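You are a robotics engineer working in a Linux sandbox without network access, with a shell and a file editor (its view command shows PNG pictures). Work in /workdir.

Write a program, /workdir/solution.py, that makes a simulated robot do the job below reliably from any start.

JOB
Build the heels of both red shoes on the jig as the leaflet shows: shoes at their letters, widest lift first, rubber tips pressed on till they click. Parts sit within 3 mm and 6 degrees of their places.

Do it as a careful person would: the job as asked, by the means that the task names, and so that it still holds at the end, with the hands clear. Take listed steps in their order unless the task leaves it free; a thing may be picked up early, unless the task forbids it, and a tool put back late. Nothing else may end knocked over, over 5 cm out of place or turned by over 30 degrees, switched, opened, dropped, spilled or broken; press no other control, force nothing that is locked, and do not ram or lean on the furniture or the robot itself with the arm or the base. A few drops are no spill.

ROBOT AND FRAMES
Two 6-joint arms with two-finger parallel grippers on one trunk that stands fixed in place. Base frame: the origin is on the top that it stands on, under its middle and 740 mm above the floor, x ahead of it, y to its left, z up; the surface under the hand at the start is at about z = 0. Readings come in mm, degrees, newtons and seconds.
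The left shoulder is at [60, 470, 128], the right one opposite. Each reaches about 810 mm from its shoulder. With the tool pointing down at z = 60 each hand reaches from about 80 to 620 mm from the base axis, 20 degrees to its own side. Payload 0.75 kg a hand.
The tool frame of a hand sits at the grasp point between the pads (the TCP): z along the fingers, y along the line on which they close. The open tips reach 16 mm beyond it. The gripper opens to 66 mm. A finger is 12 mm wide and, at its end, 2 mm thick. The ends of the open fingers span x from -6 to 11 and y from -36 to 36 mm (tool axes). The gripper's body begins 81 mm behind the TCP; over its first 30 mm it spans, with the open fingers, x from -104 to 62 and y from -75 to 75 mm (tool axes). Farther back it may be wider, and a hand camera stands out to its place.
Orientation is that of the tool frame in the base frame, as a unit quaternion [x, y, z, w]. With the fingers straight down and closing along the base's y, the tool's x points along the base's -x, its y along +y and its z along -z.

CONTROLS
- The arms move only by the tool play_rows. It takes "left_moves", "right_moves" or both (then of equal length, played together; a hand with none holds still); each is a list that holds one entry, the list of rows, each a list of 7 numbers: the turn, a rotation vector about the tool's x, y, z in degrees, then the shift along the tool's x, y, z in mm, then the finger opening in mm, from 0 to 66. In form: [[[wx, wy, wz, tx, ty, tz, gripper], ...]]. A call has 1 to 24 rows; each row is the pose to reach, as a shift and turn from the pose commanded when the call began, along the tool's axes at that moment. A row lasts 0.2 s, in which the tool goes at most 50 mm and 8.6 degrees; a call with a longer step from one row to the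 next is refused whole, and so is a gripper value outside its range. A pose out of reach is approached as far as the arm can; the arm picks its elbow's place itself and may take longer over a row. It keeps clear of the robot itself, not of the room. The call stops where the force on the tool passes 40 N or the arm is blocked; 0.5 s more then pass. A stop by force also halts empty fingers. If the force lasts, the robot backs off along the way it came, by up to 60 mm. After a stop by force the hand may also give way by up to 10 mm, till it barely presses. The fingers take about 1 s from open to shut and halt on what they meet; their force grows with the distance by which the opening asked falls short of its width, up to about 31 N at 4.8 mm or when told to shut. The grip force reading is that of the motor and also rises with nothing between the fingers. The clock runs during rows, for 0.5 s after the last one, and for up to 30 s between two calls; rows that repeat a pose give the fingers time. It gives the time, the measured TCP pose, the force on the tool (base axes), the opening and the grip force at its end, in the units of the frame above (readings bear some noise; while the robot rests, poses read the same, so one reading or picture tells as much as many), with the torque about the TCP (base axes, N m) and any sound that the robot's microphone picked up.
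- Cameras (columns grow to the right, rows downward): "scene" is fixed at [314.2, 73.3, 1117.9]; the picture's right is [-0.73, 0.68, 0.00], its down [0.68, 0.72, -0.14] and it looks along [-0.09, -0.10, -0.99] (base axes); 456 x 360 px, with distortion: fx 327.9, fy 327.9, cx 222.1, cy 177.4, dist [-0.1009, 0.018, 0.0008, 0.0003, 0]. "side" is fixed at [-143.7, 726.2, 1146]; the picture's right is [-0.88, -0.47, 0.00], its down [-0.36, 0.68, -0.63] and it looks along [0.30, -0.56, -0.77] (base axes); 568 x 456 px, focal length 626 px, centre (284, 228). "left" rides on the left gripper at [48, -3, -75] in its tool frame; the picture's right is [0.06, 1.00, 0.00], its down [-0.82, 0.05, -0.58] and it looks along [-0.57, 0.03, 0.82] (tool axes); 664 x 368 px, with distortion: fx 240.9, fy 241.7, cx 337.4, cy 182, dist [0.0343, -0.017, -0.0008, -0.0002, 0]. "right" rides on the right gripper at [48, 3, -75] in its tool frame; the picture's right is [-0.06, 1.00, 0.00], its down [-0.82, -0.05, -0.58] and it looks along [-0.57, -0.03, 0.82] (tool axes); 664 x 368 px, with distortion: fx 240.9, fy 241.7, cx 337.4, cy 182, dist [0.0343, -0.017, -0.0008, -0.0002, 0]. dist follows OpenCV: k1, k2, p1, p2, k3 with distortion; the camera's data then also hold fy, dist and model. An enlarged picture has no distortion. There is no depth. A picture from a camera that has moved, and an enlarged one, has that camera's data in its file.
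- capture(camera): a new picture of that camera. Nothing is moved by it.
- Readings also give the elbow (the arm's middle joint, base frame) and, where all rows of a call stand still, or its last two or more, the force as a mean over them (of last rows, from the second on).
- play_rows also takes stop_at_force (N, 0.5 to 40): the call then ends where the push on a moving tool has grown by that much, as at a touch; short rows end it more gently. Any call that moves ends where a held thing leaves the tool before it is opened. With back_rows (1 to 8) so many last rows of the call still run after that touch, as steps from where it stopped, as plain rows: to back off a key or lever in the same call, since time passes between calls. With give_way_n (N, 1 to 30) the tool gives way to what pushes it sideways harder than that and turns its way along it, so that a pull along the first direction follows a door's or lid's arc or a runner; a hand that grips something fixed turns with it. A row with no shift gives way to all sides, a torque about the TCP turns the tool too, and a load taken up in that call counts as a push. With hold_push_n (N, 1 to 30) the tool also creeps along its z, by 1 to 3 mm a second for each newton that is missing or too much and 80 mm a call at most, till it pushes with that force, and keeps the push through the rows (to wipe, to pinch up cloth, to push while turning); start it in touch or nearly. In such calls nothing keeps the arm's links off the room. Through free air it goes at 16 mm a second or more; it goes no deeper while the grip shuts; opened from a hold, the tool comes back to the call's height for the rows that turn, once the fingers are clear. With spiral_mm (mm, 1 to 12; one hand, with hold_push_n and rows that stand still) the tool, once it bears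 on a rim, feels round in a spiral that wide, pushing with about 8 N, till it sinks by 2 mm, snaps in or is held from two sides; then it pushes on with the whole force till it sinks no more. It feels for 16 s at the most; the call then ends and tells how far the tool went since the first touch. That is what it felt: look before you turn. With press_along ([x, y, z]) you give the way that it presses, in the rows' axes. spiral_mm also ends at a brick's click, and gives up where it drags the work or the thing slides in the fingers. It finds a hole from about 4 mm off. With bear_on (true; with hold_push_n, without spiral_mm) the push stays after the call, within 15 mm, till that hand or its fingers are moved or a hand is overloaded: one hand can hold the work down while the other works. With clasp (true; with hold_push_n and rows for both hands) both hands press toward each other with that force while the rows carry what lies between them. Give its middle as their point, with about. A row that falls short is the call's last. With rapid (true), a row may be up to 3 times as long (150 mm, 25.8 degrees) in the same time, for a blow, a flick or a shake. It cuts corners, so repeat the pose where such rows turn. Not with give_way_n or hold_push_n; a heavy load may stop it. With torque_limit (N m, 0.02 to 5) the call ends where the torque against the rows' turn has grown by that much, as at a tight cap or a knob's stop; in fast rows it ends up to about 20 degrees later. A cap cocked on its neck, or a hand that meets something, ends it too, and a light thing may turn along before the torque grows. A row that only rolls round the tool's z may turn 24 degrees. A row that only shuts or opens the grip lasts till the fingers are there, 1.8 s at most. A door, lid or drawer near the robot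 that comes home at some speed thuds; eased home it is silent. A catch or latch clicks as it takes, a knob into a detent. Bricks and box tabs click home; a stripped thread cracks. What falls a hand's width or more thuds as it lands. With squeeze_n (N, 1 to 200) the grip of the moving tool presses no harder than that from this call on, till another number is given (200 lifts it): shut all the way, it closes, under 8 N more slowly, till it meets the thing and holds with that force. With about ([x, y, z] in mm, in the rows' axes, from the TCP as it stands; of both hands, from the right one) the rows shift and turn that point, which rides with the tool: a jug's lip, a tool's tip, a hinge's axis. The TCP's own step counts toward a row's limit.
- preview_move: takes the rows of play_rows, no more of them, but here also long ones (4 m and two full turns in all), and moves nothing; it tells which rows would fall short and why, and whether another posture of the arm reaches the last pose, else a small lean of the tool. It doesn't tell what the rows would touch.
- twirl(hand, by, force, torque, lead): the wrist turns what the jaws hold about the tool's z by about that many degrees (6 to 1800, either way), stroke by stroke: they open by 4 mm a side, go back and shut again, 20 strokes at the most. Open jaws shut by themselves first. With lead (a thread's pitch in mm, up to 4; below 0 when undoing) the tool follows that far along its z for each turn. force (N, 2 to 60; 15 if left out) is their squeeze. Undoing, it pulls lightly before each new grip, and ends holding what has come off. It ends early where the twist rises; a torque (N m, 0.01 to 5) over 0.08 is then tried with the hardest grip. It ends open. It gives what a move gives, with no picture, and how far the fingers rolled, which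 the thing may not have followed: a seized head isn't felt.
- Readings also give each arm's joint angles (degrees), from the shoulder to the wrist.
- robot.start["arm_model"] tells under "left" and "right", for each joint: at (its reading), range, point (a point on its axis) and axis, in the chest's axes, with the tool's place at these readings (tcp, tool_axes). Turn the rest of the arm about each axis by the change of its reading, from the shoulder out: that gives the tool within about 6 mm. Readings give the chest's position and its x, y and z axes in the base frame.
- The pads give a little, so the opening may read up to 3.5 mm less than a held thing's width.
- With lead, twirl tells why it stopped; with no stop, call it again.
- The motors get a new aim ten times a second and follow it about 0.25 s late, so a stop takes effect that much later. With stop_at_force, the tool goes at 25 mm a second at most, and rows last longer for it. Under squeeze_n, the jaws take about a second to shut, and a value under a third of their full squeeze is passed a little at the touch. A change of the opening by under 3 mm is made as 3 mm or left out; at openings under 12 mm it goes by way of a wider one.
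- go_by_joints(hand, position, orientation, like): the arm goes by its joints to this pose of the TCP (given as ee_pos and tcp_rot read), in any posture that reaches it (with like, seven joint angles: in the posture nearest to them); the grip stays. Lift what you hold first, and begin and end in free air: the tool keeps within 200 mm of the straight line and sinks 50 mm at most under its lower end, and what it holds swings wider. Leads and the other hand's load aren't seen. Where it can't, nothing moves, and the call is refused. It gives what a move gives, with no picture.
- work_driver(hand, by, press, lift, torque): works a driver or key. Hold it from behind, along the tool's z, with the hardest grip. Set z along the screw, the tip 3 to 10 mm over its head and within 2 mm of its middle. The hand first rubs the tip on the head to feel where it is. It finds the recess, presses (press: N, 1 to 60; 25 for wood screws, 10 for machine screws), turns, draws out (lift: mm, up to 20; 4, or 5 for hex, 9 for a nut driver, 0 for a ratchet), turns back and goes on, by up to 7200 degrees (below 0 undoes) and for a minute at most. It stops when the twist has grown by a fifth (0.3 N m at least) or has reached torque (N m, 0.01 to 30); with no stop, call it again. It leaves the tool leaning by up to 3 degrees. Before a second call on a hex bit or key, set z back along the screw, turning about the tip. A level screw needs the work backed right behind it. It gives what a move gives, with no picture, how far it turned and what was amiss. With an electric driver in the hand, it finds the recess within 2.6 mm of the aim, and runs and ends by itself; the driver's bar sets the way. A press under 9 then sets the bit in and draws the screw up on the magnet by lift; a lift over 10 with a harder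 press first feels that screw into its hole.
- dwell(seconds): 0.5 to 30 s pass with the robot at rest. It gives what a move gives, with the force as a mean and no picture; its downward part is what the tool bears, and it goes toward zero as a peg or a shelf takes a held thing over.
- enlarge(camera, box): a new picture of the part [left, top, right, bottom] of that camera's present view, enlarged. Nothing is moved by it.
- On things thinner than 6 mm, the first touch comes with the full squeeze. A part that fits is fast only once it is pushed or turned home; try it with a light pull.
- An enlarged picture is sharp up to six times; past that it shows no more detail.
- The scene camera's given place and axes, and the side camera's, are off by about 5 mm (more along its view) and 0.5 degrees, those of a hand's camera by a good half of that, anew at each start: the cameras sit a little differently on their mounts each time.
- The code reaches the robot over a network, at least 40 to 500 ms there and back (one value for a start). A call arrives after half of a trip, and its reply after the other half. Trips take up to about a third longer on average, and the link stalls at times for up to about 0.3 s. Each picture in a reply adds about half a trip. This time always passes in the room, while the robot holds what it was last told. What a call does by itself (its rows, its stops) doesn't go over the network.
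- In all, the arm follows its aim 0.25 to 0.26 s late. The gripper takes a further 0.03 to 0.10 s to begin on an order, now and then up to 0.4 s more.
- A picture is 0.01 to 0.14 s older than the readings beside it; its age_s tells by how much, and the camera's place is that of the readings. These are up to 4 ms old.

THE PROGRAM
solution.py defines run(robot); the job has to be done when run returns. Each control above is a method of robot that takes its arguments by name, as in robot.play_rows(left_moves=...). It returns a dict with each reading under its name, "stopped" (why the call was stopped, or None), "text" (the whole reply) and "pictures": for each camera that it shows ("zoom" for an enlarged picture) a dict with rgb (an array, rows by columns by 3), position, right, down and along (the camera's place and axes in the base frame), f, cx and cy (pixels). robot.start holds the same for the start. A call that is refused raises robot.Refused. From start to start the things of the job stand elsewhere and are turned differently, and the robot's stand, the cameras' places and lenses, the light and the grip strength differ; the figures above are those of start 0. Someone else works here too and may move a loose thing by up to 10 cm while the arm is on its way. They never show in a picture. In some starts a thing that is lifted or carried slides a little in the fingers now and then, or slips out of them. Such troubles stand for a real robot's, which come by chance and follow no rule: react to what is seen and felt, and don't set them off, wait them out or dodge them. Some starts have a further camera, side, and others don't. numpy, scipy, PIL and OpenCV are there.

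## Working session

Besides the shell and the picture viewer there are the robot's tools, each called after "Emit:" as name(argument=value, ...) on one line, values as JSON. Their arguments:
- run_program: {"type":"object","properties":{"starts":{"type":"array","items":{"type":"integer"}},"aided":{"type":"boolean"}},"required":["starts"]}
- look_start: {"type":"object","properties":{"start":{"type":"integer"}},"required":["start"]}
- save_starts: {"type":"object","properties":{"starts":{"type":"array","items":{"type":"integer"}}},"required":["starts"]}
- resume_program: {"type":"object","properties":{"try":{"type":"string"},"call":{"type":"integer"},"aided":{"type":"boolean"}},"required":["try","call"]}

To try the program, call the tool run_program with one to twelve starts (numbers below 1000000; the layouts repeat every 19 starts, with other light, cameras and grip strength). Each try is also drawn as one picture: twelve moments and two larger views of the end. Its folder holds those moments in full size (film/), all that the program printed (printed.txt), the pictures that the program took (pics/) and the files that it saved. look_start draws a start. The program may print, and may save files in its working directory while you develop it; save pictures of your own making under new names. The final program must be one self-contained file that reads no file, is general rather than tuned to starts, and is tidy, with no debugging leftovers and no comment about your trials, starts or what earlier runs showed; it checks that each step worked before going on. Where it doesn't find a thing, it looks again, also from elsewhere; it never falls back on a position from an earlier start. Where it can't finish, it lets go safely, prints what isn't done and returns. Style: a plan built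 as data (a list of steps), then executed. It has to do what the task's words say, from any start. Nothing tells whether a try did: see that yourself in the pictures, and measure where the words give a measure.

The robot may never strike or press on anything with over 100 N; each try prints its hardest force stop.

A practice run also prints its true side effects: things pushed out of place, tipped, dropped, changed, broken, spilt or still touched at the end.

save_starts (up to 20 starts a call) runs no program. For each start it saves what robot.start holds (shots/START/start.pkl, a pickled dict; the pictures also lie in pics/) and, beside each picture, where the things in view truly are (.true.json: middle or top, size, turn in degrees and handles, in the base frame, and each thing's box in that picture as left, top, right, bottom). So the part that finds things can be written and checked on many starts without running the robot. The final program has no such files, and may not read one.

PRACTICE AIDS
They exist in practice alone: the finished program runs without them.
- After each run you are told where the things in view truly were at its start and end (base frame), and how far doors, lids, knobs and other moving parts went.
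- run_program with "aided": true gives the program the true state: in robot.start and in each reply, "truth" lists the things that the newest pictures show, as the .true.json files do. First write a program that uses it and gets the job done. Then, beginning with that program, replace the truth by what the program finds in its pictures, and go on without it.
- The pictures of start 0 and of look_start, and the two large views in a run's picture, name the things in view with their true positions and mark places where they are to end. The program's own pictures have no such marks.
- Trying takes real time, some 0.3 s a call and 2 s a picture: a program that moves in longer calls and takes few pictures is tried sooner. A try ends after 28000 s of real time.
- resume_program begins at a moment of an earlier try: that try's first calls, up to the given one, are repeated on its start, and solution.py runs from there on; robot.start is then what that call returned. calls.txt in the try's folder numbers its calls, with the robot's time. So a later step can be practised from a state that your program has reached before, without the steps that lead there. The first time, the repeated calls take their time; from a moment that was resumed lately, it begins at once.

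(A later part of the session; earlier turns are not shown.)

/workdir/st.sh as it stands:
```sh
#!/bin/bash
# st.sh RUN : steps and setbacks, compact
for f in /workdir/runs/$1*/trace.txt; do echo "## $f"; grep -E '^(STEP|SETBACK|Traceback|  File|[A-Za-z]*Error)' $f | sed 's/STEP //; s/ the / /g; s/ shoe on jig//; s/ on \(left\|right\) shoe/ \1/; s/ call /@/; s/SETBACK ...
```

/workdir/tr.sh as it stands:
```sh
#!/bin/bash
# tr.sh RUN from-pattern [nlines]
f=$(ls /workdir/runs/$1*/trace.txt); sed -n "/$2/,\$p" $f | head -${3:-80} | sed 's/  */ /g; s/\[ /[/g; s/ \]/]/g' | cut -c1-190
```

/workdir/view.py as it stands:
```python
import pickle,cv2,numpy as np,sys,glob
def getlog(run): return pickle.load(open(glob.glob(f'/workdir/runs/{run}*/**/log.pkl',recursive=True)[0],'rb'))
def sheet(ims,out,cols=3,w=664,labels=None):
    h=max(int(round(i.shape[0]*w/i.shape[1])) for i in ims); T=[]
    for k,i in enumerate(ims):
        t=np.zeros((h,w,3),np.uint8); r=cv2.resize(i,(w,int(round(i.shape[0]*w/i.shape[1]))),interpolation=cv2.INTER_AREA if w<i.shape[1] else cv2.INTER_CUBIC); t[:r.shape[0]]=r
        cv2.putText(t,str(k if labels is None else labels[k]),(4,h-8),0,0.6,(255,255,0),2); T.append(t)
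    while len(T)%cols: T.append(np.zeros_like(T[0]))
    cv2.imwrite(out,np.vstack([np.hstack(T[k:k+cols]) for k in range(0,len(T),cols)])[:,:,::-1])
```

```bash
cd /workdir && ./st.sh 016; ./tr.sh 016_start3 'STEP put the rubber tip on the right' 150
```

```text
## /workdir/runs/016_start3/trace.txt
clear right hand@1;clear left hand@2;find things on left@3;find things on right@13;set right@23;!! right shoe did not go on@42;set right@42;set left@55;brown lift right@79;brown lift left@101;cream lift right@121;cream lift left@142;orange lift right@163;orange lift left@186;grey lift right@208;grey lift left@227;rubber tip right@247;rubber tip left@277;!! left hand does not come to its place@301;rubber tip left@301;press right tip home@321;press left tip home@332;clear right hand@343;clear left hand@344;
## /workdir/runs/016_start4/trace.txt
clear right hand@1;clear left hand@2;find things on left@3;find things on right@13;set right@23;set left@44;brown lift right@69;brown lift left@94;cream lift right@118;cream lift left@143;orange lift right@163;!! right orange lift does not sit on pins@183;orange lift right@184;!! right orange lift does not sit on pins@203;orange lift right@204;!! right orange lift does not sit on pins@224;orange lift right@225;orange lift left@249;grey lift right@269;grey lift left@293;rubber tip right@315;!! right hand does not come to its place@339;rubber tip right@339;!! right hand does not come to its place@354;rubber tip right@354;!! right rubber tip is not where it was@359;rubber tip right@359;!! right rubber tip is not where it was@360;rubber tip right@360;rubber tip left@381;!! left hand does not come to its place@407;rubber tip left@407;press right tip home@423;press left tip home@436;clear right hand@447;clear left hand@448;
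STEP put the rubber tip on the right shoe call 247
 play right 13 t508 [267.1 -334.7 85.9] ypr[-0.5 -0.2 1.3] trail [1. 2.9 3.9] F [-0.7 0.5 3.1] w 65.6 
PIC 94 right call 249 tool [267.1 -334.6 85.8] ypr[-0.4 -0.1 1.2] cpu 51
 + right rubber tip n37 sup1.00 sur1 col0.79 in room [257.7 -334.9 17.7] ypr[0.6 -0.1 1.7] sd [1.1 1.5 0.5 1.5 1.1 0.9]
 play right 10 t511 [267.2 -335.5 50.3] ypr[0.4 0.3 0.1] trail [1.3 2.9 3.3] F [-0.8 0.7 0.8] w 65.6 
PIC 95 right call 251 tool [267.2 -335.3 50.4] ypr[0.5 0.3 0.] cpu 51
 + right rubber tip n43 sup0.93 sur7 col0.78 in room [257.7 -334.8 17.3] ypr[0.3 -3.8 2.4] sd [0.8 0.8 0.4 1.5 1. 0.8]
 play right 7 t514 [268.6 -335.4 34.1] ypr[0.7 0.2 -0.2] trail [2.6 2.7 3.9] F [1.6 1. 2.5] w 65.6 
 == advance 0.7 miss [1.1 -0.2 0.7]
PIC 96 right call 253 tool [268.3 -335.5 34.1] ypr[0.7 0.3 -0.2] cpu 52
 + right rubber tip n44 sup0.91 sur1 col0.78 in room [257.5 -334.9 17.2] ypr[0.1 -3.4 1.7] sd [0.6 0.5 0.3 1.4 1. 0.7]
 play right 1 t517 [267.9 -335.2 33.1] ypr[0.2 0.3 -0.2] trail [2. 2.8 2.9] F [1. 0.6 6.] w 37.8 
 play right 8 t520 [267.7 -337.2 68.5] ypr[0. 0.4 -0.6] trail [-2.8 -1.4 -3.7] F [0.5 -1.5 -3.9] w 37.8 
PIC 97 right call 256 tool [267.8 -337.2 68.9] ypr[0.1 0.3 -0.6] cpu 52
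 + right rubber tip n30 sup0.97 sur1 col0.72 in hand [-9.9 0.4 -17.9] ypr[0.1 -7.9 1.] sd [1.1 0.7 0.7 0.6 0.6 0.6]
 play right 24 t526 [264.5 -22.1 179.3] ypr[-0.7 7.3 -2.5] trail [-0.7 1.2 2.4] F [-1.6 -1.5 0.] w 37.8 
PIC 98 right call 258 tool [264.4 -22.1 179.3] ypr[-0.8 7.3 -2.5] cpu 52
 + right rubber tip n30 sup1.00 sur0 col0.56 in hand [-9.9 0.3 -17.9] ypr[-0.1 -8.2 0.2] sd [1.2 0.7 0.7 0.6 0.6 0.6]
 + right shoe n86 sup0.93 sur1 col0.27 in jig [-83.1 -52.2 112.7] ypr[-0.1 0.2 -0.5] sd [0.1 0.1 0. 0.1 0.1 0.1]
 play right 10 t530 [262.1 -21.4 166.4] ypr[-0.1 8.5 -0.8] trail [-1.4 1.3 1.9] F [-1.9 -1.7 -0.1] w 39.4 
PIC 99 right call 260 tool [262.2 -21.3 166.2] ypr[-0.1 8.5 -0.8] cpu 53
 + right rubber tip n31 sup0.97 sur1 col0.62 in hand [-11.6 0.6 -15.3] ypr[0.2 -6.3 1.] sd [1.1 0.7 0.7 0.6 0.6 0.6]
 play right 10 t534 [264.6 -21.6 165.1] ypr[-0.3 6.5 -1.3] trail [-0.4 1.5 2.7] F [-0.2 -1.9 0.7] w 39.4 
PIC 100 right call 262 tool [264.6 -21.8 165.2] ypr[-0.3 6.5 -1.3] cpu 53
 + right rubber tip n27 sup0.85 sur4 col0.56 in hand [-10.4 0.5 -17.3] ypr[-0.1 -15.4 0.2] sd [1.3 1.5 0.8 0.6 0.6 0.6]
 play right 11 t538 [265. -21.5 165.3] ypr[-0.1 15.6 -0.] trail [-1.1 1.5 3.1] F [-0.9 -0.7 1.] w 39.4 
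PIC 101 right call 264 tool [264.8 -21.5 165.2] ypr[-0. 15.7 -0.1] cpu 54
 + right rubber tip n32 sup1.00 sur7 col0.66 in hand [-11.1 0.5 -15.7] ypr[0.1 -3. 0.8] sd [1.2 0.6 0.5 0.6 0.6 0.6]
 - left shoe n20 sup0.60 sur14 col0.07
 play right 12 t542 [262.5 -21. 165.9] ypr[-0.3 3.1 -1.2] trail [-1. 2.2 3.9] F [0.5 1.4 2.3] w 39.4 
PIC 102 right call 266 tool [262.4 -21.1 165.9] ypr[-0.2 3.1 -1.3] cpu 54
 + right rubber tip n32 sup0.91 sur5 col0.60 in hand [-16.3 0.6 -19.1] ypr[0.3 -6.1 1.4] sd [1.1 0.8 0.6 0.6 0.6 0.6]
 - left shoe n26 sup0.58 sur15 col0.05
 play right 10 t546 [268.2 -22.3 165.1] ypr[-0.7 6.8 -2.4] trail [-1.5 1.5 1.2] F [-1.8 -4.3 -0.1] w 39.4 
PIC 103 right call 268 tool [268.4 -22.3 165.2] ypr[-0.8 6.7 -2.4] cpu 54
 + right rubber tip n30 sup0.87 sur5 col0.63 in hand [-10.4 0.2 -17.2] ypr[0.4 -6.2 1.4] sd [1.4 0.7 0.8 0.6 0.6 0.6]
 - left shoe n28 sup0.57 sur21 col0.04
 play right 10 t550 [262.6 -20.7 168.9] ypr[-0.6 5.9 -1.3] trail [-1.6 2. 3.9] F [0.2 2.2 1.2] w 39.4 
PIC 104 right call 270 tool [262.8 -20.7 169.] ypr[-0.6 5.9 -1.3] cpu 55
 + right rubber tip n32 sup0.88 sur0 col0.54 in hand [-10.4 0.2 -17.1] ypr[0.4 -5.9 1.5] sd [1. 0.8 0.5 0.6 0.6 0.6]
 play right 5 t552 [263.6 -21.5 161.] ypr[-0.7 5.8 -1.8] trail [-0.5 1.6 5.7] F [-0.5 1.1 4.1] w 39.4 
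 play right 3 t554 [261.7 -20.4 158.8] ypr[-0.4 5.9 -1.6] trail [-2.4 2.7 5.5] F [-0.3 3.9 8.2] w 39.4 
 == advance 0.6 miss [-0.9 0.9 0.6]
PIC 105 right call 273 tool [261.7 -20.5 159.] ypr[-0.4 5.9 -1.7] cpu 55
 + right rubber tip n33 sup0.97 sur1 col0.55 in hand [-11. 0.5 -15.8] ypr[-0.1 -3.1 0.7] sd [0.8 0.6 0.5 0.6 0.6 0.6]
 + left shoe n20 sup1.00 sur18 col0.14 in jig [-83.9 52. 111.8] ypr[0.1 0. -0.] sd [0.1 0. 0. 0.1 0.1 0.1]
 play right 1 t556 [263.3 -21.3 156.3] ypr[-0.4 5.7 -1.9] trail [-0.9 2. 3.4] F [0.2 0.6 2.9] w 65.9 
 play right 7 t559 [263.4 -22.5 180.2] ypr[-0.1 5.7 -2.1] trail [-1.9 -0.4 -1.3] F [-3.8 -7.6 -2.6] w 65.9 
PIC 106 right call 276 tool [263.7 -22.6 180.3] ypr[-0.1 5.7 -2.1] cpu 56
 + right shoe n95 sup0.91 sur3 col0.30 in jig [-82.9 -52.4 112.4] ypr[-0.1 0.2 -0.4] sd [0.1 0. 0. 0.1 0.1 0.1]
 + right rubber tip n37 sup1.00 sur4 col0.49 in right shoe [-0.8 -0.3 31.2] ypr[0.5 -2.5 -0.4] sd [1. 1.4 0.4 0.2 0.2 0.3]
 + left shoe n52 sup0.67 sur4 col0.17 in jig [-83.9 52. 111.8] ypr[0.1 0. -0.] sd [0.1 0. 0. 0.1 0.1 0.1]
 play right 11 t563 [289.9 -328.7 236.3] ypr[0. 0.7 0.3] trail [0.5 2.6 -0.5] F [2.7 3.5 1.7] w 65.9 
STEP put the rubber tip on the left shoe call 277
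 play left 19 t567 [439.6 394.4 78.] ypr[1.6 1. -0.9] trail [0.7 -4.7 1.6] F [-0.7 -0.1 1.5] w 65.6 
PIC 107 left call 279 tool [439.6 394.7 78.] ypr[1.8 0.9 -0.8] cpu 56
 + left rubber tip n37 sup1.00 sur2 col0.75 in room [426.3 397. 15.1] ypr[0.1 -1.5 -0.3] sd [1.1 1.2 0.6 2.4 1.8 1.8]
 play left 10 t571 [434.8 395.8 48.7] ypr[-0.2 0.2 -0.1] trail [-0.2 -5.5 1.3] F [1. -0.1 2.5] w 65.6 
PIC 108 left call 281 tool [434.4 396. 48.6] ypr[-0.1 0.2 -0.] cpu 56
 + left rubber tip n43 sup0.91 sur6 col0.75 in room [425.3 396.3 14.5] ypr[-0.1 -3.7 -1.1] sd [0.8 0.8 0.5 2.3 1.7 1.7]
 play left 7 t574 [435.3 395.5 31.4] ypr[-0.3 0.5 -0.1] trail [0.4 -5.9 1.3] F [0.6 -0.9 1.7] w 65.6 
 == advance 0.0 miss [0.5 -0.5 0.]
PIC 109 left call 283 tool [435.4 395.7 31.5] ypr[-0. 0.4 -0.1] cpu 56
 + left rubber tip n45 sup0.87 sur1 col0.75 in room [425.5 396. 14.6] ypr[-0. -3.8 -1.] sd [0.6 0.6 0.4 2.2 1.7 1.6]
 play left 1 t577 [435.3 395.6 31.] ypr[-0.1 0.5 -0.1] trail [0.1 -5.6 0.9] F [0.4 -0.3 3.8] w 37.9 
 play left 8 t580 [434.7 396.8 60.5] ypr[-0.2 1.4 -0.3] trail [-5.3 -3.6 -10.2] F [0.4 -0.1 -3.5] w 37.9 
PIC 110 left call 286 tool [434.7 396.7 60.6] ypr[-0. 1.2 -0.2] cpu 57
 + left rubber tip n25 sup0.96 sur2 col0.69 in hand [-8.9 0.4 -18.6] ypr[0.6 -10. 0.3] sd [1.1 2.2 0.7 0.6 0.6 0.6]
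 play left 26 t587 [265.1 85.8 185.7] ypr[0.2 8.6 -0.2] trail [-1.7 -0.3 5.2] F [-0.3 -1. 1.] w 37.9 
PIC 111 left call 289 tool [265.3 85.9 185.6] ypr[0.3 8.6 -0.1] cpu 57
 + left rubber tip n25 sup1.00 sur2 col0.54 in hand [-8.9 0.3 -18.8] ypr[0.5 -17.1 -0.2] sd [1.8 3.9 0.9 0.6 0.6 0.6]
 + left shoe n72 sup0.99 sur3 col0.26 in jig [-83.9 52. 111.8] ypr[0.1 0. -0.] sd [0.1 0. 0. 0.1 0.1 0.1]
 play left 11 t591 [262.6 81.8 166.1] ypr[-0.8 17.1 0.1] trail [-2.6 -1. 6.1] F [-0.4 -1.4 1.5] w 39.4 
PIC 112 left call 291 tool [263. 81.8 165.8] ypr[-0.7 17. 0.1] cpu 57
 + left rubber tip n25 sup1.00 sur1 col0.61 in hand [-10.1 0.4 -17.] ypr[0.9 -16.9 1.3] sd [1.4 1.8 0.6 0.6 0.6 0.6]
 play left 10 t595 [263.9 81.9 163.2] ypr[-1.3 17. -1.7] trail [-2.8 -1.6 6.1] F [0.8 -1.1 2.] w 39.4 
PIC 113 left call 293 tool [264.1 82. 163.2] ypr[-1.2 16.9 -1.6] cpu 58
 + left rubber tip n30 sup0.97 sur4 col0.61 in hand [-10.4 0.1 -16.4] ypr[0.6 -8. 0.3] sd [1.3 0.8 0.6 0.6 0.6 0.6]
 play left 11 t599 [263.1 82.6 164.] ypr[-0.3 8.2 -0.2] trail [-1.7 -1.1 5.4] F [-0.6 -0.3 2.3] w 39.4 
PIC 114 left call 295 tool [263. 82.9 164.1] ypr[-0.2 8.2 -0.] cpu 58
 + left rubber tip n35 sup0.91 sur6 col0.56 in hand [-16.1 -1. -18.2] ypr[1.2 -4.9 -0.6] sd [1.2 0.7 0.6 0.6 0.6 0.6]
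 play left 10 t603 [266.1 83.4 167.1] ypr[-1.2 4.8 0.6] trail [-2.7 -0.9 5.9] F [0.4 -0.2 1.8] w 39.4 
PIC 115 left call 297 tool [266.1 83.4 166.9] ypr[-1. 4.6 0.7] cpu 58
 + left rubber tip n31 sup0.84 sur6 col0.59 in hand [-9.3 0. -17.9] ypr[0.6 -6.2 0.4] sd [1.3 0.8 0.8 0.6 0.6 0.6]
 play left 10 t607 [260.6 82.8 166.7] ypr[-0.5 6.1 -0.4] trail [-2.7 -0.8 5.9] F [-0.5 -1.1 2.] w 39.4 
PIC 116 left call 299 tool [260.7 83. 166.9] ypr[-0.4 6. -0.3] cpu 59
 + left rubber tip n32 sup0.84 sur5 col0.56 in hand [-14.1 -0.6 -21.6] ypr[0.6 -6.6 -0.5] sd [1.2 0.8 0.7 0.6 0.6 0.6]
 play left 10 t611 [266. 83.4 168.3] ypr[-0.5 6.7 0.7] trail [-2.7 -0.5 4.5] F [-1. 1.9 0.6] w 39.4 
PIC 117 left call 301 tool [266.3 83.3 168.1] ypr[-0.4 6.7 0.7] cpu 59
 + left rubber tip n27 sup0.89 sur4 col0.48 in hand [-16.2 -0.8 -18.3] ypr[0.8 -10.1 -0.3] sd [1.6 1.4 0.8 0.6 0.6 0.6]
SETBACK the left hand does not come to its place call 301
STEP put the rubber tip on the left shoe call 301
PIC 118 left call 302 tool [266.2 83.5 168.] ypr[-0.3 6.7 0.8] cpu 60
 + left rubber tip n34 sup0.88 sur0 col0.47 in hand [-16.5 -0.6 -17.8] ypr[0.7 -12.3 0.4] sd [1.2 0.8 0.6 0.6 0.6 0.6]
 play left 11 t616 [269.5 82.8 179.6] ypr[-0.6 12.2 -0.5] trail [-2.6 -1.1 6.] F [-1.2 -0.2 2.2] w 39.4 
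PIC 119 left call 304 tool [269.7 82.8 179.3] ypr[-0.6 12.2 -0.4] cpu 60
 + left rubber tip n28 sup0.86 sur2 col0.56 in hand [-15. 0.2 -20.4] ypr[0.9 -12.5 1.5] sd [1.4 1.3 0.6 0.6 0.6 0.6]
 + left shoe n70 sup0.96 sur1 col0.19 in jig [-83.9 52.1 111.7] ypr[0. 0. -0.1] sd [0.1 0. 0. 0.1 0.1 0.1]
 play left 10 t619 [269.9 83.7 165.1] ypr[-1.4 12.6 -1.5] trail [-1. -0.3 4.5] F [-1.2 2.1 0.] w 39.4 
PIC 120 left call 306 tool [270.1 83.4 164.9] ypr[-1.2 12.5 -1.4] cpu 61
 + left rubber tip n32 sup0.78 sur4 col0.53 in hand [-16.5 -0.4 -17.8] ypr[-0.5 -8.5 -2.3] sd [1.1 1.4 0.6 0.6 0.6 0.6]
 play left 10 t624 [266.6 81.3 165.7] ypr[0.7 8.4 2.1] trail [-2.8 -1.6 5.2] F [-0.2 -0.5 2.4] w 39.4 
PIC 121 left call 308 tool [266.9 81.6 165.7] ypr[0.8 8.4 2.1] cpu 62
 + left rubber tip n27 sup0.93 sur0 col0.49 in hand [-16.8 -0.8 -17.3] ypr[-0.5 -9.2 -3.2] sd [1.3 2.3 0.7 0.6 0.6 0.6]
 play left 10 t627 [269.2 83.4 164.4] ypr[1. 9.1 3.4] trail [-2.4 -1.2 5.4] F [-1. -0.4 2.] w 39.4 
PIC 122 left call 310 tool [269.3 83.7 163.9] ypr[1.2 9. 3.4] cpu 62
 + left rubber tip n28 sup0.86 sur2 col0.48 in hand [-18.2 -1.4 -14.7] ypr[-1.1 -5.8 -4.5] sd [1.2 2.9 0.6 0.6 0.6 0.6]
 play left 10 t631 [268.9 83.6 163.] ypr[1.6 5.7 4.7] trail [-2.6 -1.3 5.6] F [0.5 -1.1 1.8] w 39.4 
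PIC 123 left call 312 tool [268.7 83.6 163.2] ypr[1.7 5.6 4.7] cpu 62
 + left rubber tip n34 sup0.79 sur11 col0.58 in hand [-9.5 -0.2 -17.7] ypr[-1.1 -6.4 -2.6] sd [1.1 0.8 0.7 0.6 0.6 0.6]
 play left 10 t635 [260.8 82.8 165.4] ypr[1.5 6.5 3.] trail [-2.7 -0.8 4.6] F [-0.3 -0.3 1.1] w 39.4 
PIC 124 left call 314 tool [261.1 82.8 165.2] ypr[1.5 6.5 3.1] cpu 63
 + left rubber tip n31 sup0.84 sur0 col0.52 in hand [-9.5 -0.1 -17.8] ypr[-0.3 -5.9 -1.4] sd [1.4 0.8 0.8 0.6 0.6 0.6]
 play left 5 t638 [260.7 80.9 158.6] ypr[0.5 6.3 1.6] trail [-2.5 -2.6 6.] F [0. -4.4 8.1] w 39.4 
 play left 3 t640 [260.5 80.6 158.3] ypr[0.5 6.2 1.4] trail [-2.6 -2.9 7.] F [0.6 -5.1 8.1] w 39.4 
 == advance 0.7 miss [-0.1 -1.9 0.7]
PIC 125 left call 317 tool [260.6 80.7 158.5] ypr[0.5 6.1 1.5] cpu 64
 + left rubber tip n33 sup0.97 sur2 col0.53 in hand [-10.9 0.2 -15.2] ypr[0.9 -1. 0.9] sd [1.1 0.7 0.7 0.6 0.6 0.6]
 + left shoe n77 sup0.99 sur17 col0.24 in jig [-83.9 52.1 111.7] ypr[0. 0. -0.1] sd [0.1 0. 0. 0.1 0.1 0.1]
 play left 1 t642 [261.7 83.3 155.6] ypr[0.5 6.3 1.7] trail [-1.6 -0.7 4.4] F [0.6 -2.5 1.2] w 65.9 
 play left 7 t644 [262.8 82.8 175.2] ypr[0.1 6.4 2.1] trail [-2.9 0.8 -2.7] F [-1.6 2. -1.9] w 65.9 
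PIC 126 left call 320 tool [263.1 82.6 175.3] ypr[0.3 6.3 2.2] cpu 64
 + left shoe n97 sup0.97 sur2 col0.31 in jig [-83.9 52.1 111.7] ypr[0. 0. -0.1] sd [0.1 0. 0. 0.1 0.1 0.1]
 + left rubber tip n37 sup0.97 sur3 col0.52 in left shoe [-0.7 0.1 31.8] ypr[-0. -1.1 0.6] sd [1. 1.6 0.4 0.2 0.2 0.3]
 play left 10 t648 [290.9 330.7 236.4] ypr[-0.2 0.8 -0.3] trail [-0.9 -0.5 -0.8] F [2.8 -2.6 2.1] w 65.9 
STEP press the right tip home call 321
 play right 1 t650 [288.9 -330.7 236.1] ypr[0. 0.6 0.3] trail [-0.4 0.6 -0.6] F [0.5 2.2 1.1] w 0.0 
 play right 18 t654 [254.1 -21.8 175.8] ypr[-0.2 0.2 0.] trail [-1.6 1.7 3.6] F [-0.4 1. 1.8] w 0.0 
PIC 127 right call 324 tool [254.2 -21.8 175.7] ypr[-0.2 0.2 0.] cpu 64
 - left shoe n15 sup0.53 sur3 col0.15
 play right 6 t658 [256. -21.6 166.6] ypr[-0.2 0.1 -0.3] trail [0.3 1.9 6.1] F [1.1 -0.2 7.5] w 0.0 
 play right 3 t659 [255.9 -20.6 166.5] ypr[-0.2 0.1 -0.1] trail [0.2 2.9 8.8] F [0.7 2.9 10.4] w 0.0 
 play right 3 t660 [255.9 -20.7 166.5] ypr[-0.2 0.1 0.1] trail [0.2 2.8 9.] F [2.1 4.6 11.7] w 0.0 
 == advance 2.4 miss [1.8 1. 2.4]
 play right 20 {'hold_push_n': 28} t665 [255.2 -16.5 165.2] ypr[-0.2 -1. 3.2] trail [-0.5 7. 8.] F [-1.5 -0.7 30.4] w 0.0 heard=snap
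 play right 4 t667 [254.9 -23.7 169.1] ypr[-0.2 0.5 -1.2] trail [-0.9 -0.4 -29.5] F [-2.8 -6.3 -2.] w 0.0 
 play right 1 t669 [255.2 -23.6 169.4] ypr[-0.2 0.5 -1.2] trail [-0.6 -0.3 -29.2] F [-2.3 -6.2 -2.4] w 65.9 
PIC 128 right call 331 tool [255.5 -23.3 170.] ypr[-0.1 0.4 -1.3] cpu 65
 + jig n49 sup0.67 sur2 col0.13 in room [333.1 30.9 0.5] ypr[-0. -0. 0.1] sd [0.1 0.1 0.1 1. 1. 0.3]
 + right shoe n93 sup0.92 sur0 col0.31 in jig [-82.5 -51. 112.3] ypr[-1.6 0.2 -2.] sd [0.2 0.2 0.1 0.3 0.3 0.5]
 + right rubber tip n45 sup0.91 sur1 col0.61 in right shoe [-1.3 0.1 29.6] ypr[0.8 -3.3 -0.2] sd [0.8 0.7 0.4 0.3 0.3 0.5]
 play right 11 t673 [289.6 -328.5 211.] ypr[0. 0.4 0.2] trail [0.1 2.4 -26.7] F [2.8 2.2 1.4] w 65.9 heard=pop, thud
STEP press the left tip home call 332
 play left 1 t675 [290.3 332.5 236.1] ypr[-0. 1. -0.3] trail [-1.5 1.2 -1.1] F [0.7 -1. 0.4] w 0.0 
 play left 17 t679 [253.1 83. 176.7] ypr[0.1 0.3 0.1] trail [-2.7 -0.3 5.5] F [-0.4 0.5 0.8] w 0.0 
PIC 129 left call 335 tool [253.2 82.8 176.4] ypr[0.3 0.2 0.2] cpu 65
 play left 6 t682 [253.5 81.9 167.5] ypr[0. 0.3 0.] trail [-2.2 -1. 8.] F [0.3 0.1 7.] w 0.0 
 play left 3 t684 [253.4 80.8 167.3] ypr[0. 0.2 -0.4] trail [-2.3 -2.1 10.6] F [-0.4 -3.2 11.1] w 0.0 
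 play left 3 t685 [253.4 80.7 167.3] ypr[0. 0.2 -0.4] trail [-2.3 -2.2 10.9] F [0.6 -3. 10.9] w 0.0 
 == advance 2.3 miss [0.3 -1.8 2.3]
```

View /workdir/runs/016_start3/film.png

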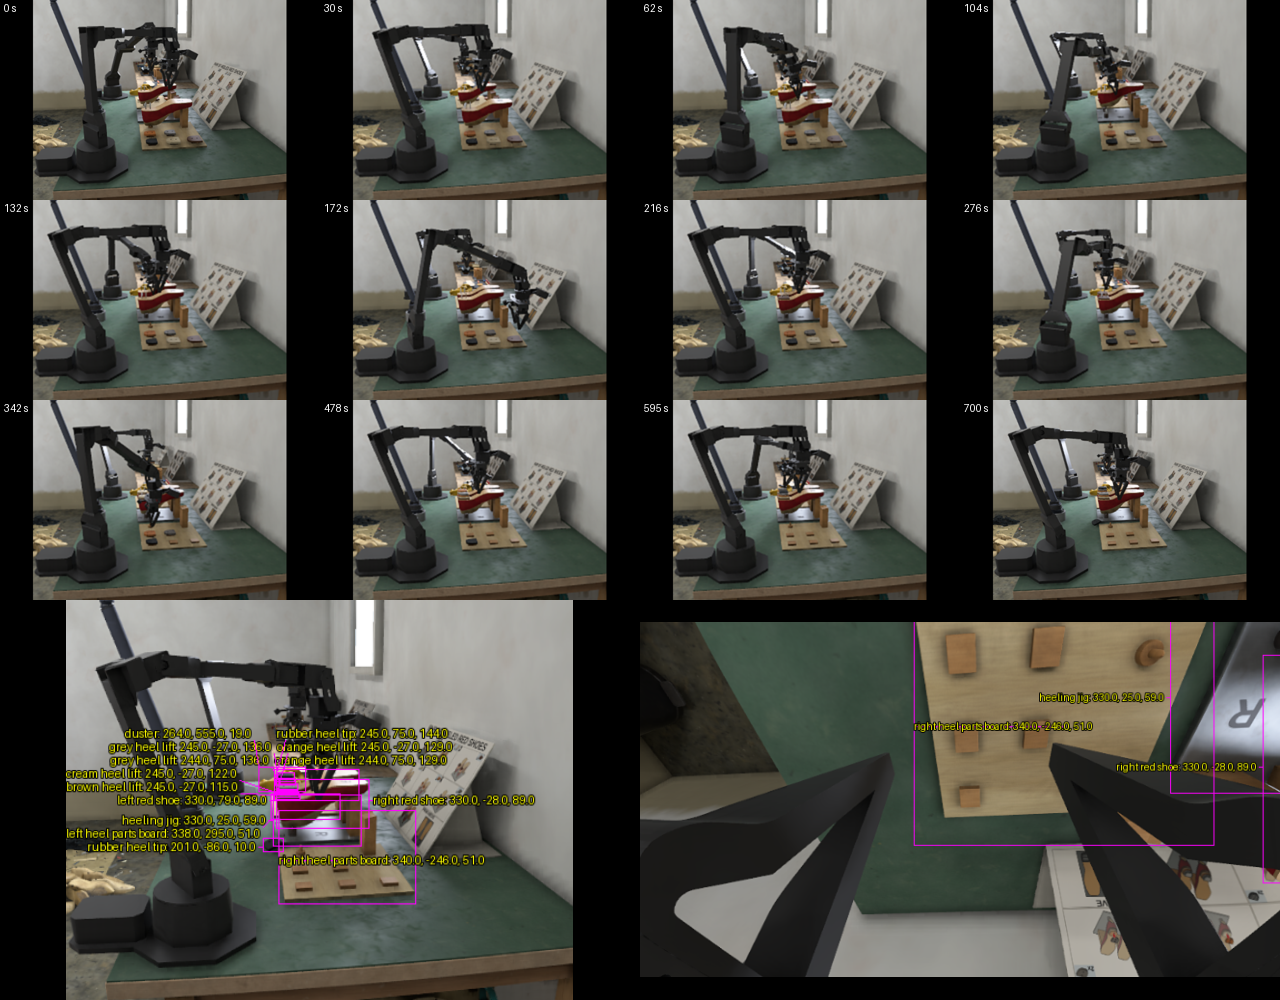

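```bash
cd /workdir && cat v.py z.py; python - <<'E'
import cv2,numpy as np
d='runs/016_start3'
ims=[cv2.imread(f'{d}/v{n:03d}.jpg')[130:560,400:950] for n in (96,97,99,100,102,114,116,125,126)]
cv2.imwrite('tmp/a.png',np.vstack([np.hstack(ims[i:i+3]) for i in (0,3,6)]))
E
```

```text
import sys,glob,cv2
from view import sheet
# v.py RUN cols width n n n...
d=sys.argv[1] if '/' in sys.argv[1] else glob.glob(f'/workdir/runs/{sys.argv[1]}*')[0]
f=lambda n:glob.glob(d+'/**/v%03d.jpg'%n,recursive=True)[0]
N=[int(a) for a in sys.argv[4:]]
sheet([cv2.imread(f(n))[:,:,::-1] for n in N],'/workdir/tmp/a.png',int(sys.argv[2]),int(sys.argv[3]),N)
import sys,glob,cv2,pickle,numpy as np
from view import sheet
# z.py RUN cols w  n:x0,y0,x1,y1 ...   raw crops
R=pickle.load(open(glob.glob(f'/workdir/runs/{sys.argv[1]}*/rec.pkl')[0],'rb'))
P=[r['pictures'][kw['camera']]['rgb'] for k,kw,r in R['log'] if k=='capture']
ims=[];L=[]
for a in sys.argv[4:]:
    n,_,b=a.partition(':'); im=P[int(n)]
    if b: x0,y0,x1,y1=map(int,b.split(',')); im=im[y0:y1,x0:x1]
    ims.append(np.uint8(255*(im/255.)**0.7)); L.append(n)
sheet(ims,'/workdir/tmp/a.png',int(sys.argv[2]),int(sys.argv[3]),L)
```

View /workdir/tmp/a.png

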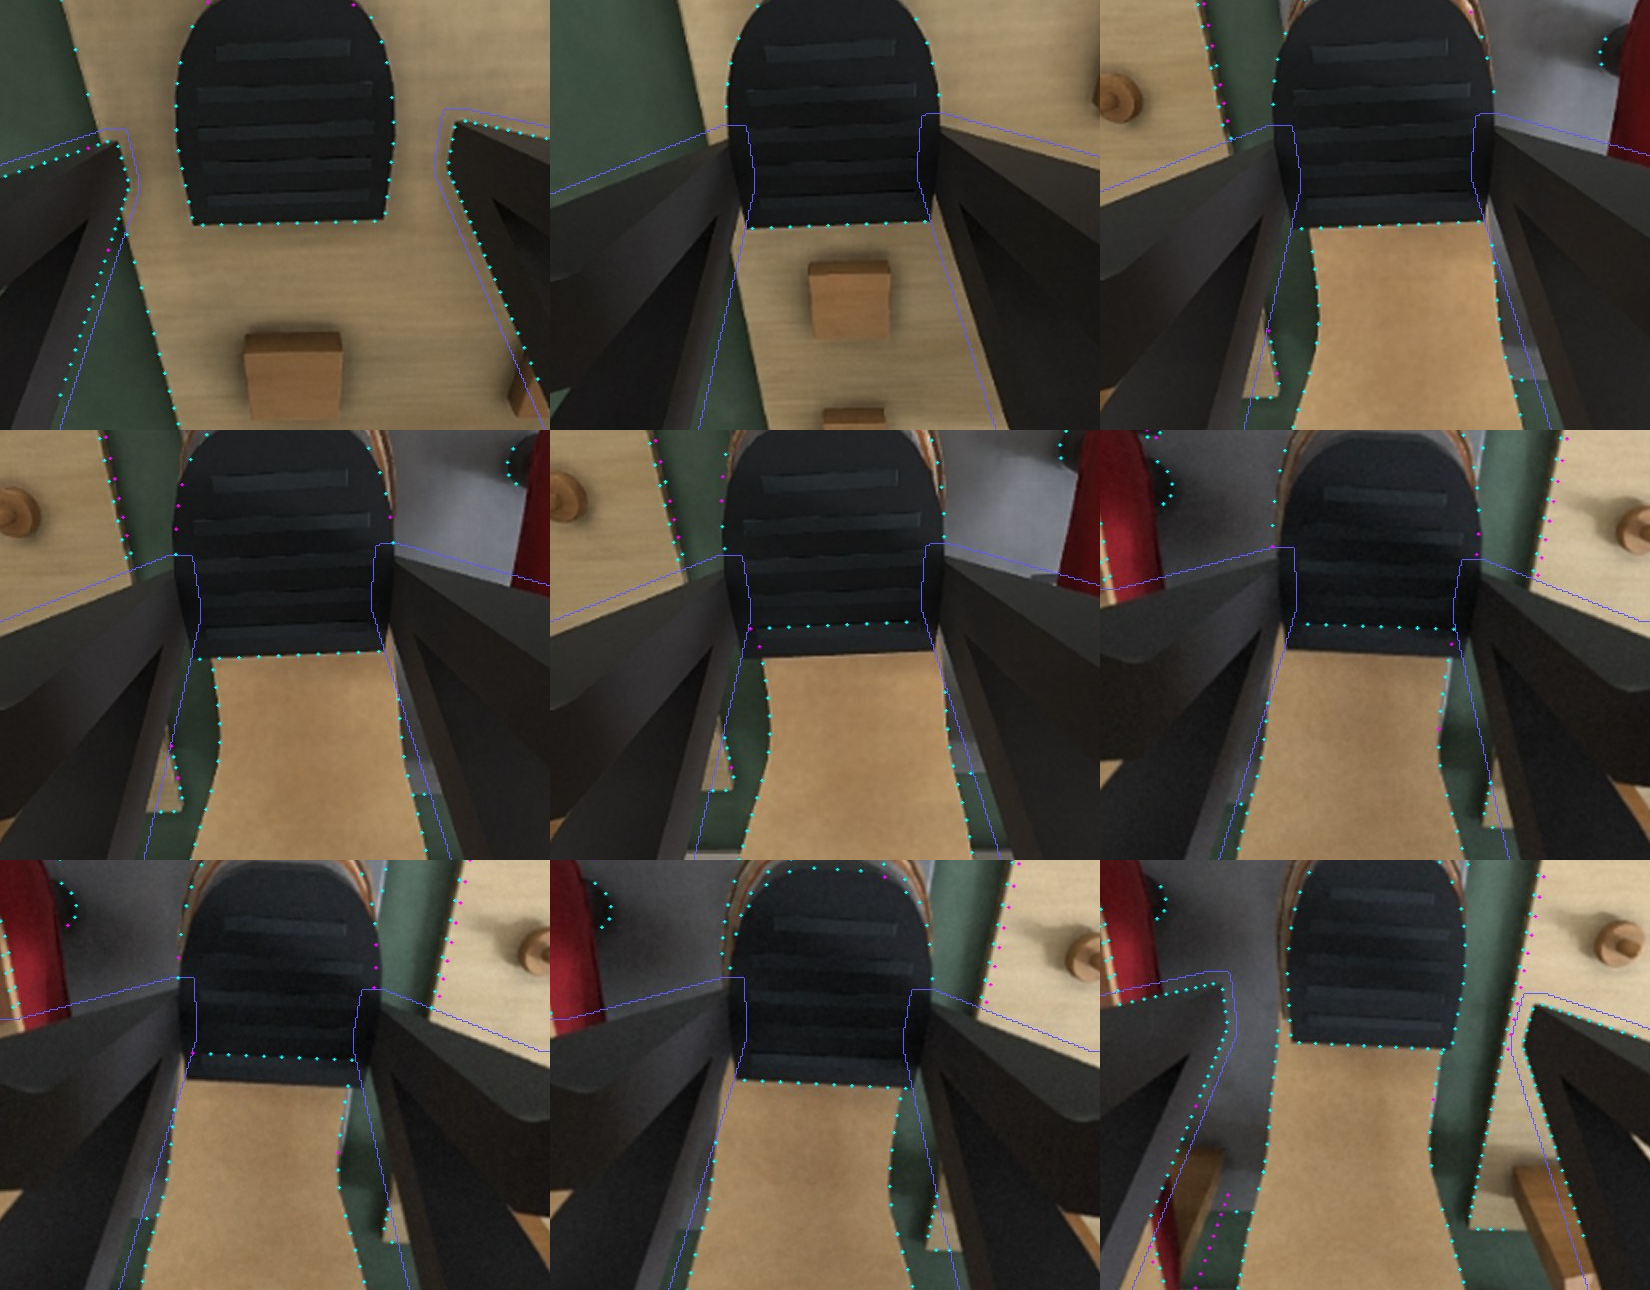

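```bash
cd /workdir && ./tr.sh 016_start4 'STEP put the orange lift on the right' 75 | cut -c1-160; grep -n 'jig n' runs/016_start4/trace.txt | cut -c1-150 | tail -n +4 | head -30
```

```text
STEP put the orange lift on the right shoe call 163
 play right 13 t338 [267.7 -315. 83.8] ypr[0.2 -0.2 0.6] trail [2.3 1.2 2.2] F [0.1 0.4 2.4] w 66.0 
PIC 58 right call 165 tool [268.1 -315.1 83.9] ypr[0.2 -0. 0.6] cpu 41
 + right orange lift n68 sup0.91 sur1 col0.70 in room [256.3 -318.4 15.9] ypr[0.6 -0.8 -0.4] sd [0.8 0.8 0.4 1.3 1.1 0.5]
 play right 10 t342 [266.5 -318.5 47.1] ypr[0.7 0.2 0.1] trail [3. 1.1 2.6] F [0.7 0.8 2.6] w 66.0 
PIC 59 right call 167 tool [266.7 -318.2 46.9] ypr[0.7 0.3 0.] cpu 41
 + right orange lift n68 sup0.91 sur1 col0.66 in room [256.1 -318.5 15.9] ypr[0.6 -0.9 0.1] sd [0.5 0.5 0.3 1.3 1.1 0.4]
 play right 7 t345 [267.2 -318.6 29.8] ypr[0.6 0.3 0.1] trail [4.4 1.1 2.9] F [-0.1 0. 2.6] w 66.0 
 == advance 0.3 miss [1.4 -0.2 0.3]
PIC 60 right call 169 tool [267.5 -318.5 29.8] ypr[0.7 0.3 0.] cpu 41
 + right orange lift n68 sup0.96 sur2 col0.65 in room [256.1 -318.6 16.] ypr[0.5 -0.4 -0.1] sd [0.3 0.3 0.2 1.3 1.1 0.4]
 play right 1 t348 [267.2 -320.1 29.5] ypr[0.1 0.2 -0.3] trail [4.5 -0.2 2.6] F [-0.9 -1. 3.9] w 46.2 
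 play right 8 t350 [267.7 -320.4 64.2] ypr[0.1 0.2 -0.5] trail [-1.7 -3.3 -4.5] F [0.6 0.9 -3.2] w 46.2 
PIC 61 right call 172 tool [267.9 -320. 64.3] ypr[0.1 0.3 -0.6] cpu 42
 + right orange lift n58 sup0.95 sur0 col0.60 in hand [-11.8 0. -13.5] ypr[0.3 -0.8 0.1] sd [0.5 0.4 0.4 0.6 0.6 0.6]
 play right 22 t356 [263.9 -74.3 175.1] ypr[-0.7 0.5 -1.2] trail [-0.1 0.4 1.4] F [-0.1 -0.5 1.9] w 46.2 
PIC 62 right call 174 tool [264. -73.9 174.7] ypr[-0.7 0.6 -1.3] cpu 42
 + right orange lift n58 sup0.97 sur0 col0.67 in hand [-11.9 -0. -13.3] ypr[0.4 -0.2 0.1] sd [0.5 0.4 0.4 0.6 0.6 0.6]
 + right shoe n87 sup0.86 sur2 col0.28 in jig [-83.1 -52. 112.1] ypr[-0.2 0.1 -0.5] sd [0.1 0.1 0. 0.1 0.1 0.1]
 + left shoe n45 sup0.69 sur12 col0.11 in jig [-83.8 52.2 111.9] ypr[0. 0. 0.] sd [0.1 0. 0. 0.1 0.1 0.1]
 play right 10 t360 [267.3 -76.7 162.5] ypr[-1.2 0.5 -0.9] trail [-0. 0.3 0.7] F [-0.4 0.2 1.2] w 46.2 
PIC 63 right call 176 tool [267.6 -76.6 162.5] ypr[-1.1 0.6 -0.8] cpu 42
 + right orange lift n59 sup1.00 sur0 col0.64 in hand [-11.9 -0. -13.2] ypr[0.4 -0. 0.1] sd [0.5 0.4 0.4 0.6 0.6 0.6]
 play right 6 t363 [267.1 -76.3 150.2] ypr[-1.1 0.5 -0.7] trail [-0.1 0.6 2.8] F [-1.2 0.2 2.8] w 46.2 
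 play right 3 t365 [267.2 -76.5 146.7] ypr[-1.1 0.4 -0.7] trail [-0. 0.4 1.3] F [-0.2 0.8 2.1] w 46.2 
 == advance -1.4 miss [-0. 0.1 -1.4]
PIC 64 right call 179 tool [267.4 -76.3 146.7] ypr[-1.1 0.4 -0.7] cpu 43
 + right orange lift n59 sup0.83 sur0 col0.68 in hand [-11.9 -0. -13.3] ypr[0.5 -0.3 0.2] sd [0.5 0.4 0.4 0.6 0.6 0.6]
 play right 4 t368 [266.7 -76.4 144.2] ypr[-1.2 0.4 -0.7] trail [-0.5 0.5 1.3] F [-1.1 0.4 2.5] w 46.2 
 == advance 0.6 miss [-0.5 0.2 0.6]
 play right 1 t369 [268.2 -77.1 143.9] ypr[-1.2 0.5 -0.7] trail [1. -0.2 1.] F [-1.5 -0.4 2.1] w 66.0 
 play right 9 t372 [269.4 -76.2 190.5] ypr[-1. 0.5 -1.] trail [0.2 -0.6 -13.7] F [0.1 1. -3.5] w 66.0 
PIC 65 right call 183 tool [269.7 -75.8 191.] ypr[-1. 0.6 -1.] cpu 43
 + right shoe n109 sup0.85 sur4 col0.35 in jig [-83.1 -52. 112.] ypr[-0.1 0. -0.5] sd [0.1 0. 0. 0.1 0.1 0.1]
 + right orange lift n65 sup0.91 sur5 col0.75 in right shoe [-2.4 -0.3 17.3] ypr[0.5 0.3 -0.8] sd [0.8 0.6 0.3 0.2 0.2 0.3]
SETBACK the right orange lift does not sit on the pins call 183
 play right 1 t374 [269.6 -76. 191.3] ypr[-1.1 0.5 -0.9] trail [0.5 -0.5 -12.8] F [0.5 1.2 -2.1] w 66.0 
STEP put the orange lift on the right shoe call 184
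 play right 10 t376 [261.5 -76.9 194.3] ypr[-0.2 0.3 -0.2] trail [-1. 0.3 -0.2] F [-1.3 -0.8 0.9] w 66.0 
PIC 66 right call 186 tool [261.5 -76.7 194.2] ypr[-0.2 0.4 -0.3] cpu 44
 + right orange lift n66 sup0.85 sur1 col0.77 in right shoe [-3.2 -0.8 18.5] ypr[0.1 -0.3 -0.8] sd [0.8 0.6 0.4 0.2 0.2 0.4]
 play right 10 t380 [262.7 -76.5 162.8] ypr[-0.8 -0.1 0.2] trail [-0.2 1.4 1.2] F [0.1 0.8 1.1] w 66.0 
PIC 67 right call 188 tool [262.9 -76.1 162.6] ypr[-0.8 0.1 0.1] cpu 44
 + right orange lift n66 sup0.82 sur15 col0.75 in right shoe [-3.1 -0.6 17.5] ypr[0.3 -1. -0.6] sd [0.5 0.4 0.3 0.2 0.1 0.3]
 play right 7 t384 [263. -77.9 143.5] ypr[-0.2 0.2 -0.2] trail [1. 0.8 1.3] F [-1.3 0.8 2.2] w 66.0 
 == advance 0.1 miss [1.2 -0.7 0.1]
PIC 68 right call 190 tool [263. -77.6 143.7] ypr[-0.2 0.3 -0.3] cpu 45
 + right orange lift n67 sup0.84 sur0 col0.66 in right shoe [-1.6 -0.3 14.5] ypr[1.6 0.6 0.3] sd [0.5 0.4 0.3 0.2 0.2 0.3]
 play right 1 t387 [262.8 -78.2 142.8] ypr[-0.2 0.3 -0.2] trail [0.8 0.6 0.9] F [0.2 0.2 4.7] w 45.9 
 play right 8 t389 [263.1 -78. 172.4] ypr[-0.1 0.7 -1.] trail [-1. -0.7 -14.1] F [0.1 0.5 -3.9] w 45.9 
PIC 69 right call 193 tool [263.3 -78.1 172.7] ypr[-0.1 0.8 -1.] cpu 46
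 + right orange lift n57 sup0.96 sur6 col0.70 in hand [-9. 0.1 -16.7] ypr[0.3 -0.5 0.6] sd [0.5 0.4 0.4 0.6 0.6 0.6]
 play right 10 t393 [264.1 -77.4 181.] ypr[-0.8 0.8 -1.4] trail [-0.5 0.3 0.7] F [-1.4 -0.6 1.] w 45.9 
PIC 70 right call 195 tool [264.1 -77.1 181.] ypr[-0.7 0.9 -1.4] cpu 46
 + right orange lift n57 sup0.96 sur0 col0.66 in hand [-9. -0. -16.9] ypr[0.4 -0.8 0.6] sd [0.5 0.4 0.4 0.6 0.6 0.6]
 + right shoe n86 sup0.85 sur2 col0.27 in jig [-83.1 -52.1 112.] ypr[-0.1 0. -0.5] sd [0.1 0. 0. 0.1 0.1 0.1]
 play right 10 t397 [264.4 -75.9 167.1] ypr[-0.8 0.7 -0.7] trail [-0.6 0.8 1.3] F [0.1 0.8 2.3] w 45.9 
PIC 71 right call 197 tool [264.3 -75.5 167.1] ypr[-0.9 0.7 -0.7] cpu 47
 + right orange lift n57 sup0.98 sur0 col0.66 in hand [-9. -0. -16.8] ypr[0.3 -0.5 0.6] sd [0.5 0.4 0.4 0.6 0.6 0.6]
 play right 7 t400 [264.2 -76.4 152.1] ypr[-0.7 0.7 -1.] trail [-0.8 0.7 1.8] F [-2.4 -0.1 2.3] w 45.9 
 == advance 0.7 miss [-0.2 -0. 0.7]
PIC 72 right call 199 tool [264.4 -76.1 151.8] ypr[-0.7 0.8 -1.1] cpu 47
 + right orange lift n57 sup0.91 sur0 col0.70 in hand [-9. -0. -16.6] ypr[0.3 -0.3 0.7] sd [0.5 0.5 0.4 0.6 0.6 0.6]
 play right 5 t403 [264.1 -76.2 143.7] ypr[-0.8 0.7 -1.] trail [-0.9 0.9 1.3] F [-0.7 0.3 1.7] w 45.9 
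 == advance 0.2 miss [-0.3 0.2 0.2]
 play right 1 t404 [265.8 -76.3 143.4] ypr[-0.7 0.3 -1.] trail [0.8 0.8 1.1] F [1.2 1.3 2.1] w 66.0 
 play right 9 t407 [267.3 -75. 190.9] ypr[-0.5 0.3 -1.5] trail [-0. 0.2 -14.3] F [0.6 0.4 -3.6] w 66.0 
PIC 73 right call 203 tool [267.2 -74.9 191.3] ypr[-0.5 0.4 -1.5] cpu 47
 + right board n79 sup0.67 sur3 col0.41 in room [340.6 -302.2 -0.5] ypr[0.6 -0. 0.2] sd [0.1 0.1 0.2 1.3 1.1 0.4]
 + right shoe n108 sup0.83 sur5 col0.37 in jig [-83. -52.1 112.] ypr[-0.1 0. -0.6] sd [0.1 0. 0. 0.1 0.1 0.1]
 + right orange lift n68 sup0.87 sur6 col0.77 in right shoe [-1.3 -0.1 16.8] ypr[0.4 3.5 1.3] sd [0.8 0.6 0.3 0.2 0.2 0.4]
SETBACK the right orange lift does not sit on the pins call 203
 play right 1 t409 [267.3 -74.9 191.8] ypr[-0.4 0.3 -1.4] trail [-0.1 0.3 -13.3] F [0.6 0.4 -3.] w 66.0 
STEP put the orange lift on the right shoe call 204
 play right 10 t412 [264. -76.8 195.] ypr[-0.3 -0.2 -0.1] trail [-0.3 0.5 1.5] F [0. 1. 2.7] w 66.0 
312:    + jig n41 sup0.68 sur2 col0.03 in room [338.7 -25.4   0.4] ypr[-0.4  0.   0. ] sd [0.1 0.1 0.2 1.1 1.1 0.3]
550:    + jig n56 sup0.66 sur3 col0.18 in room [338.6 -25.1   0.3] ypr[-0.4  0.   0.1] sd [0.  0.1 0.2 1.1 1.1 0.3]
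739:    + jig n39 sup0.69 sur1 col0.01 in room [339.2 -25.4   0.5] ypr[-0.5 -0.   0.1] sd [0.  0.1 0.1 1.  1.  0.3]
749:    + jig n53 sup0.68 sur1 col0.07 in room [339.2 -25.4   0.5] ypr[-0.5 -0.   0.1] sd [0.  0.1 0.1 1.  1.  0.3]
760:    + jig n39 sup0.69 sur0 col-0.03 in room [339.3 -25.4   0.5] ypr[-0.5 -0.   0.1] sd [0.  0.1 0.1 1.  1.  0.3]
```

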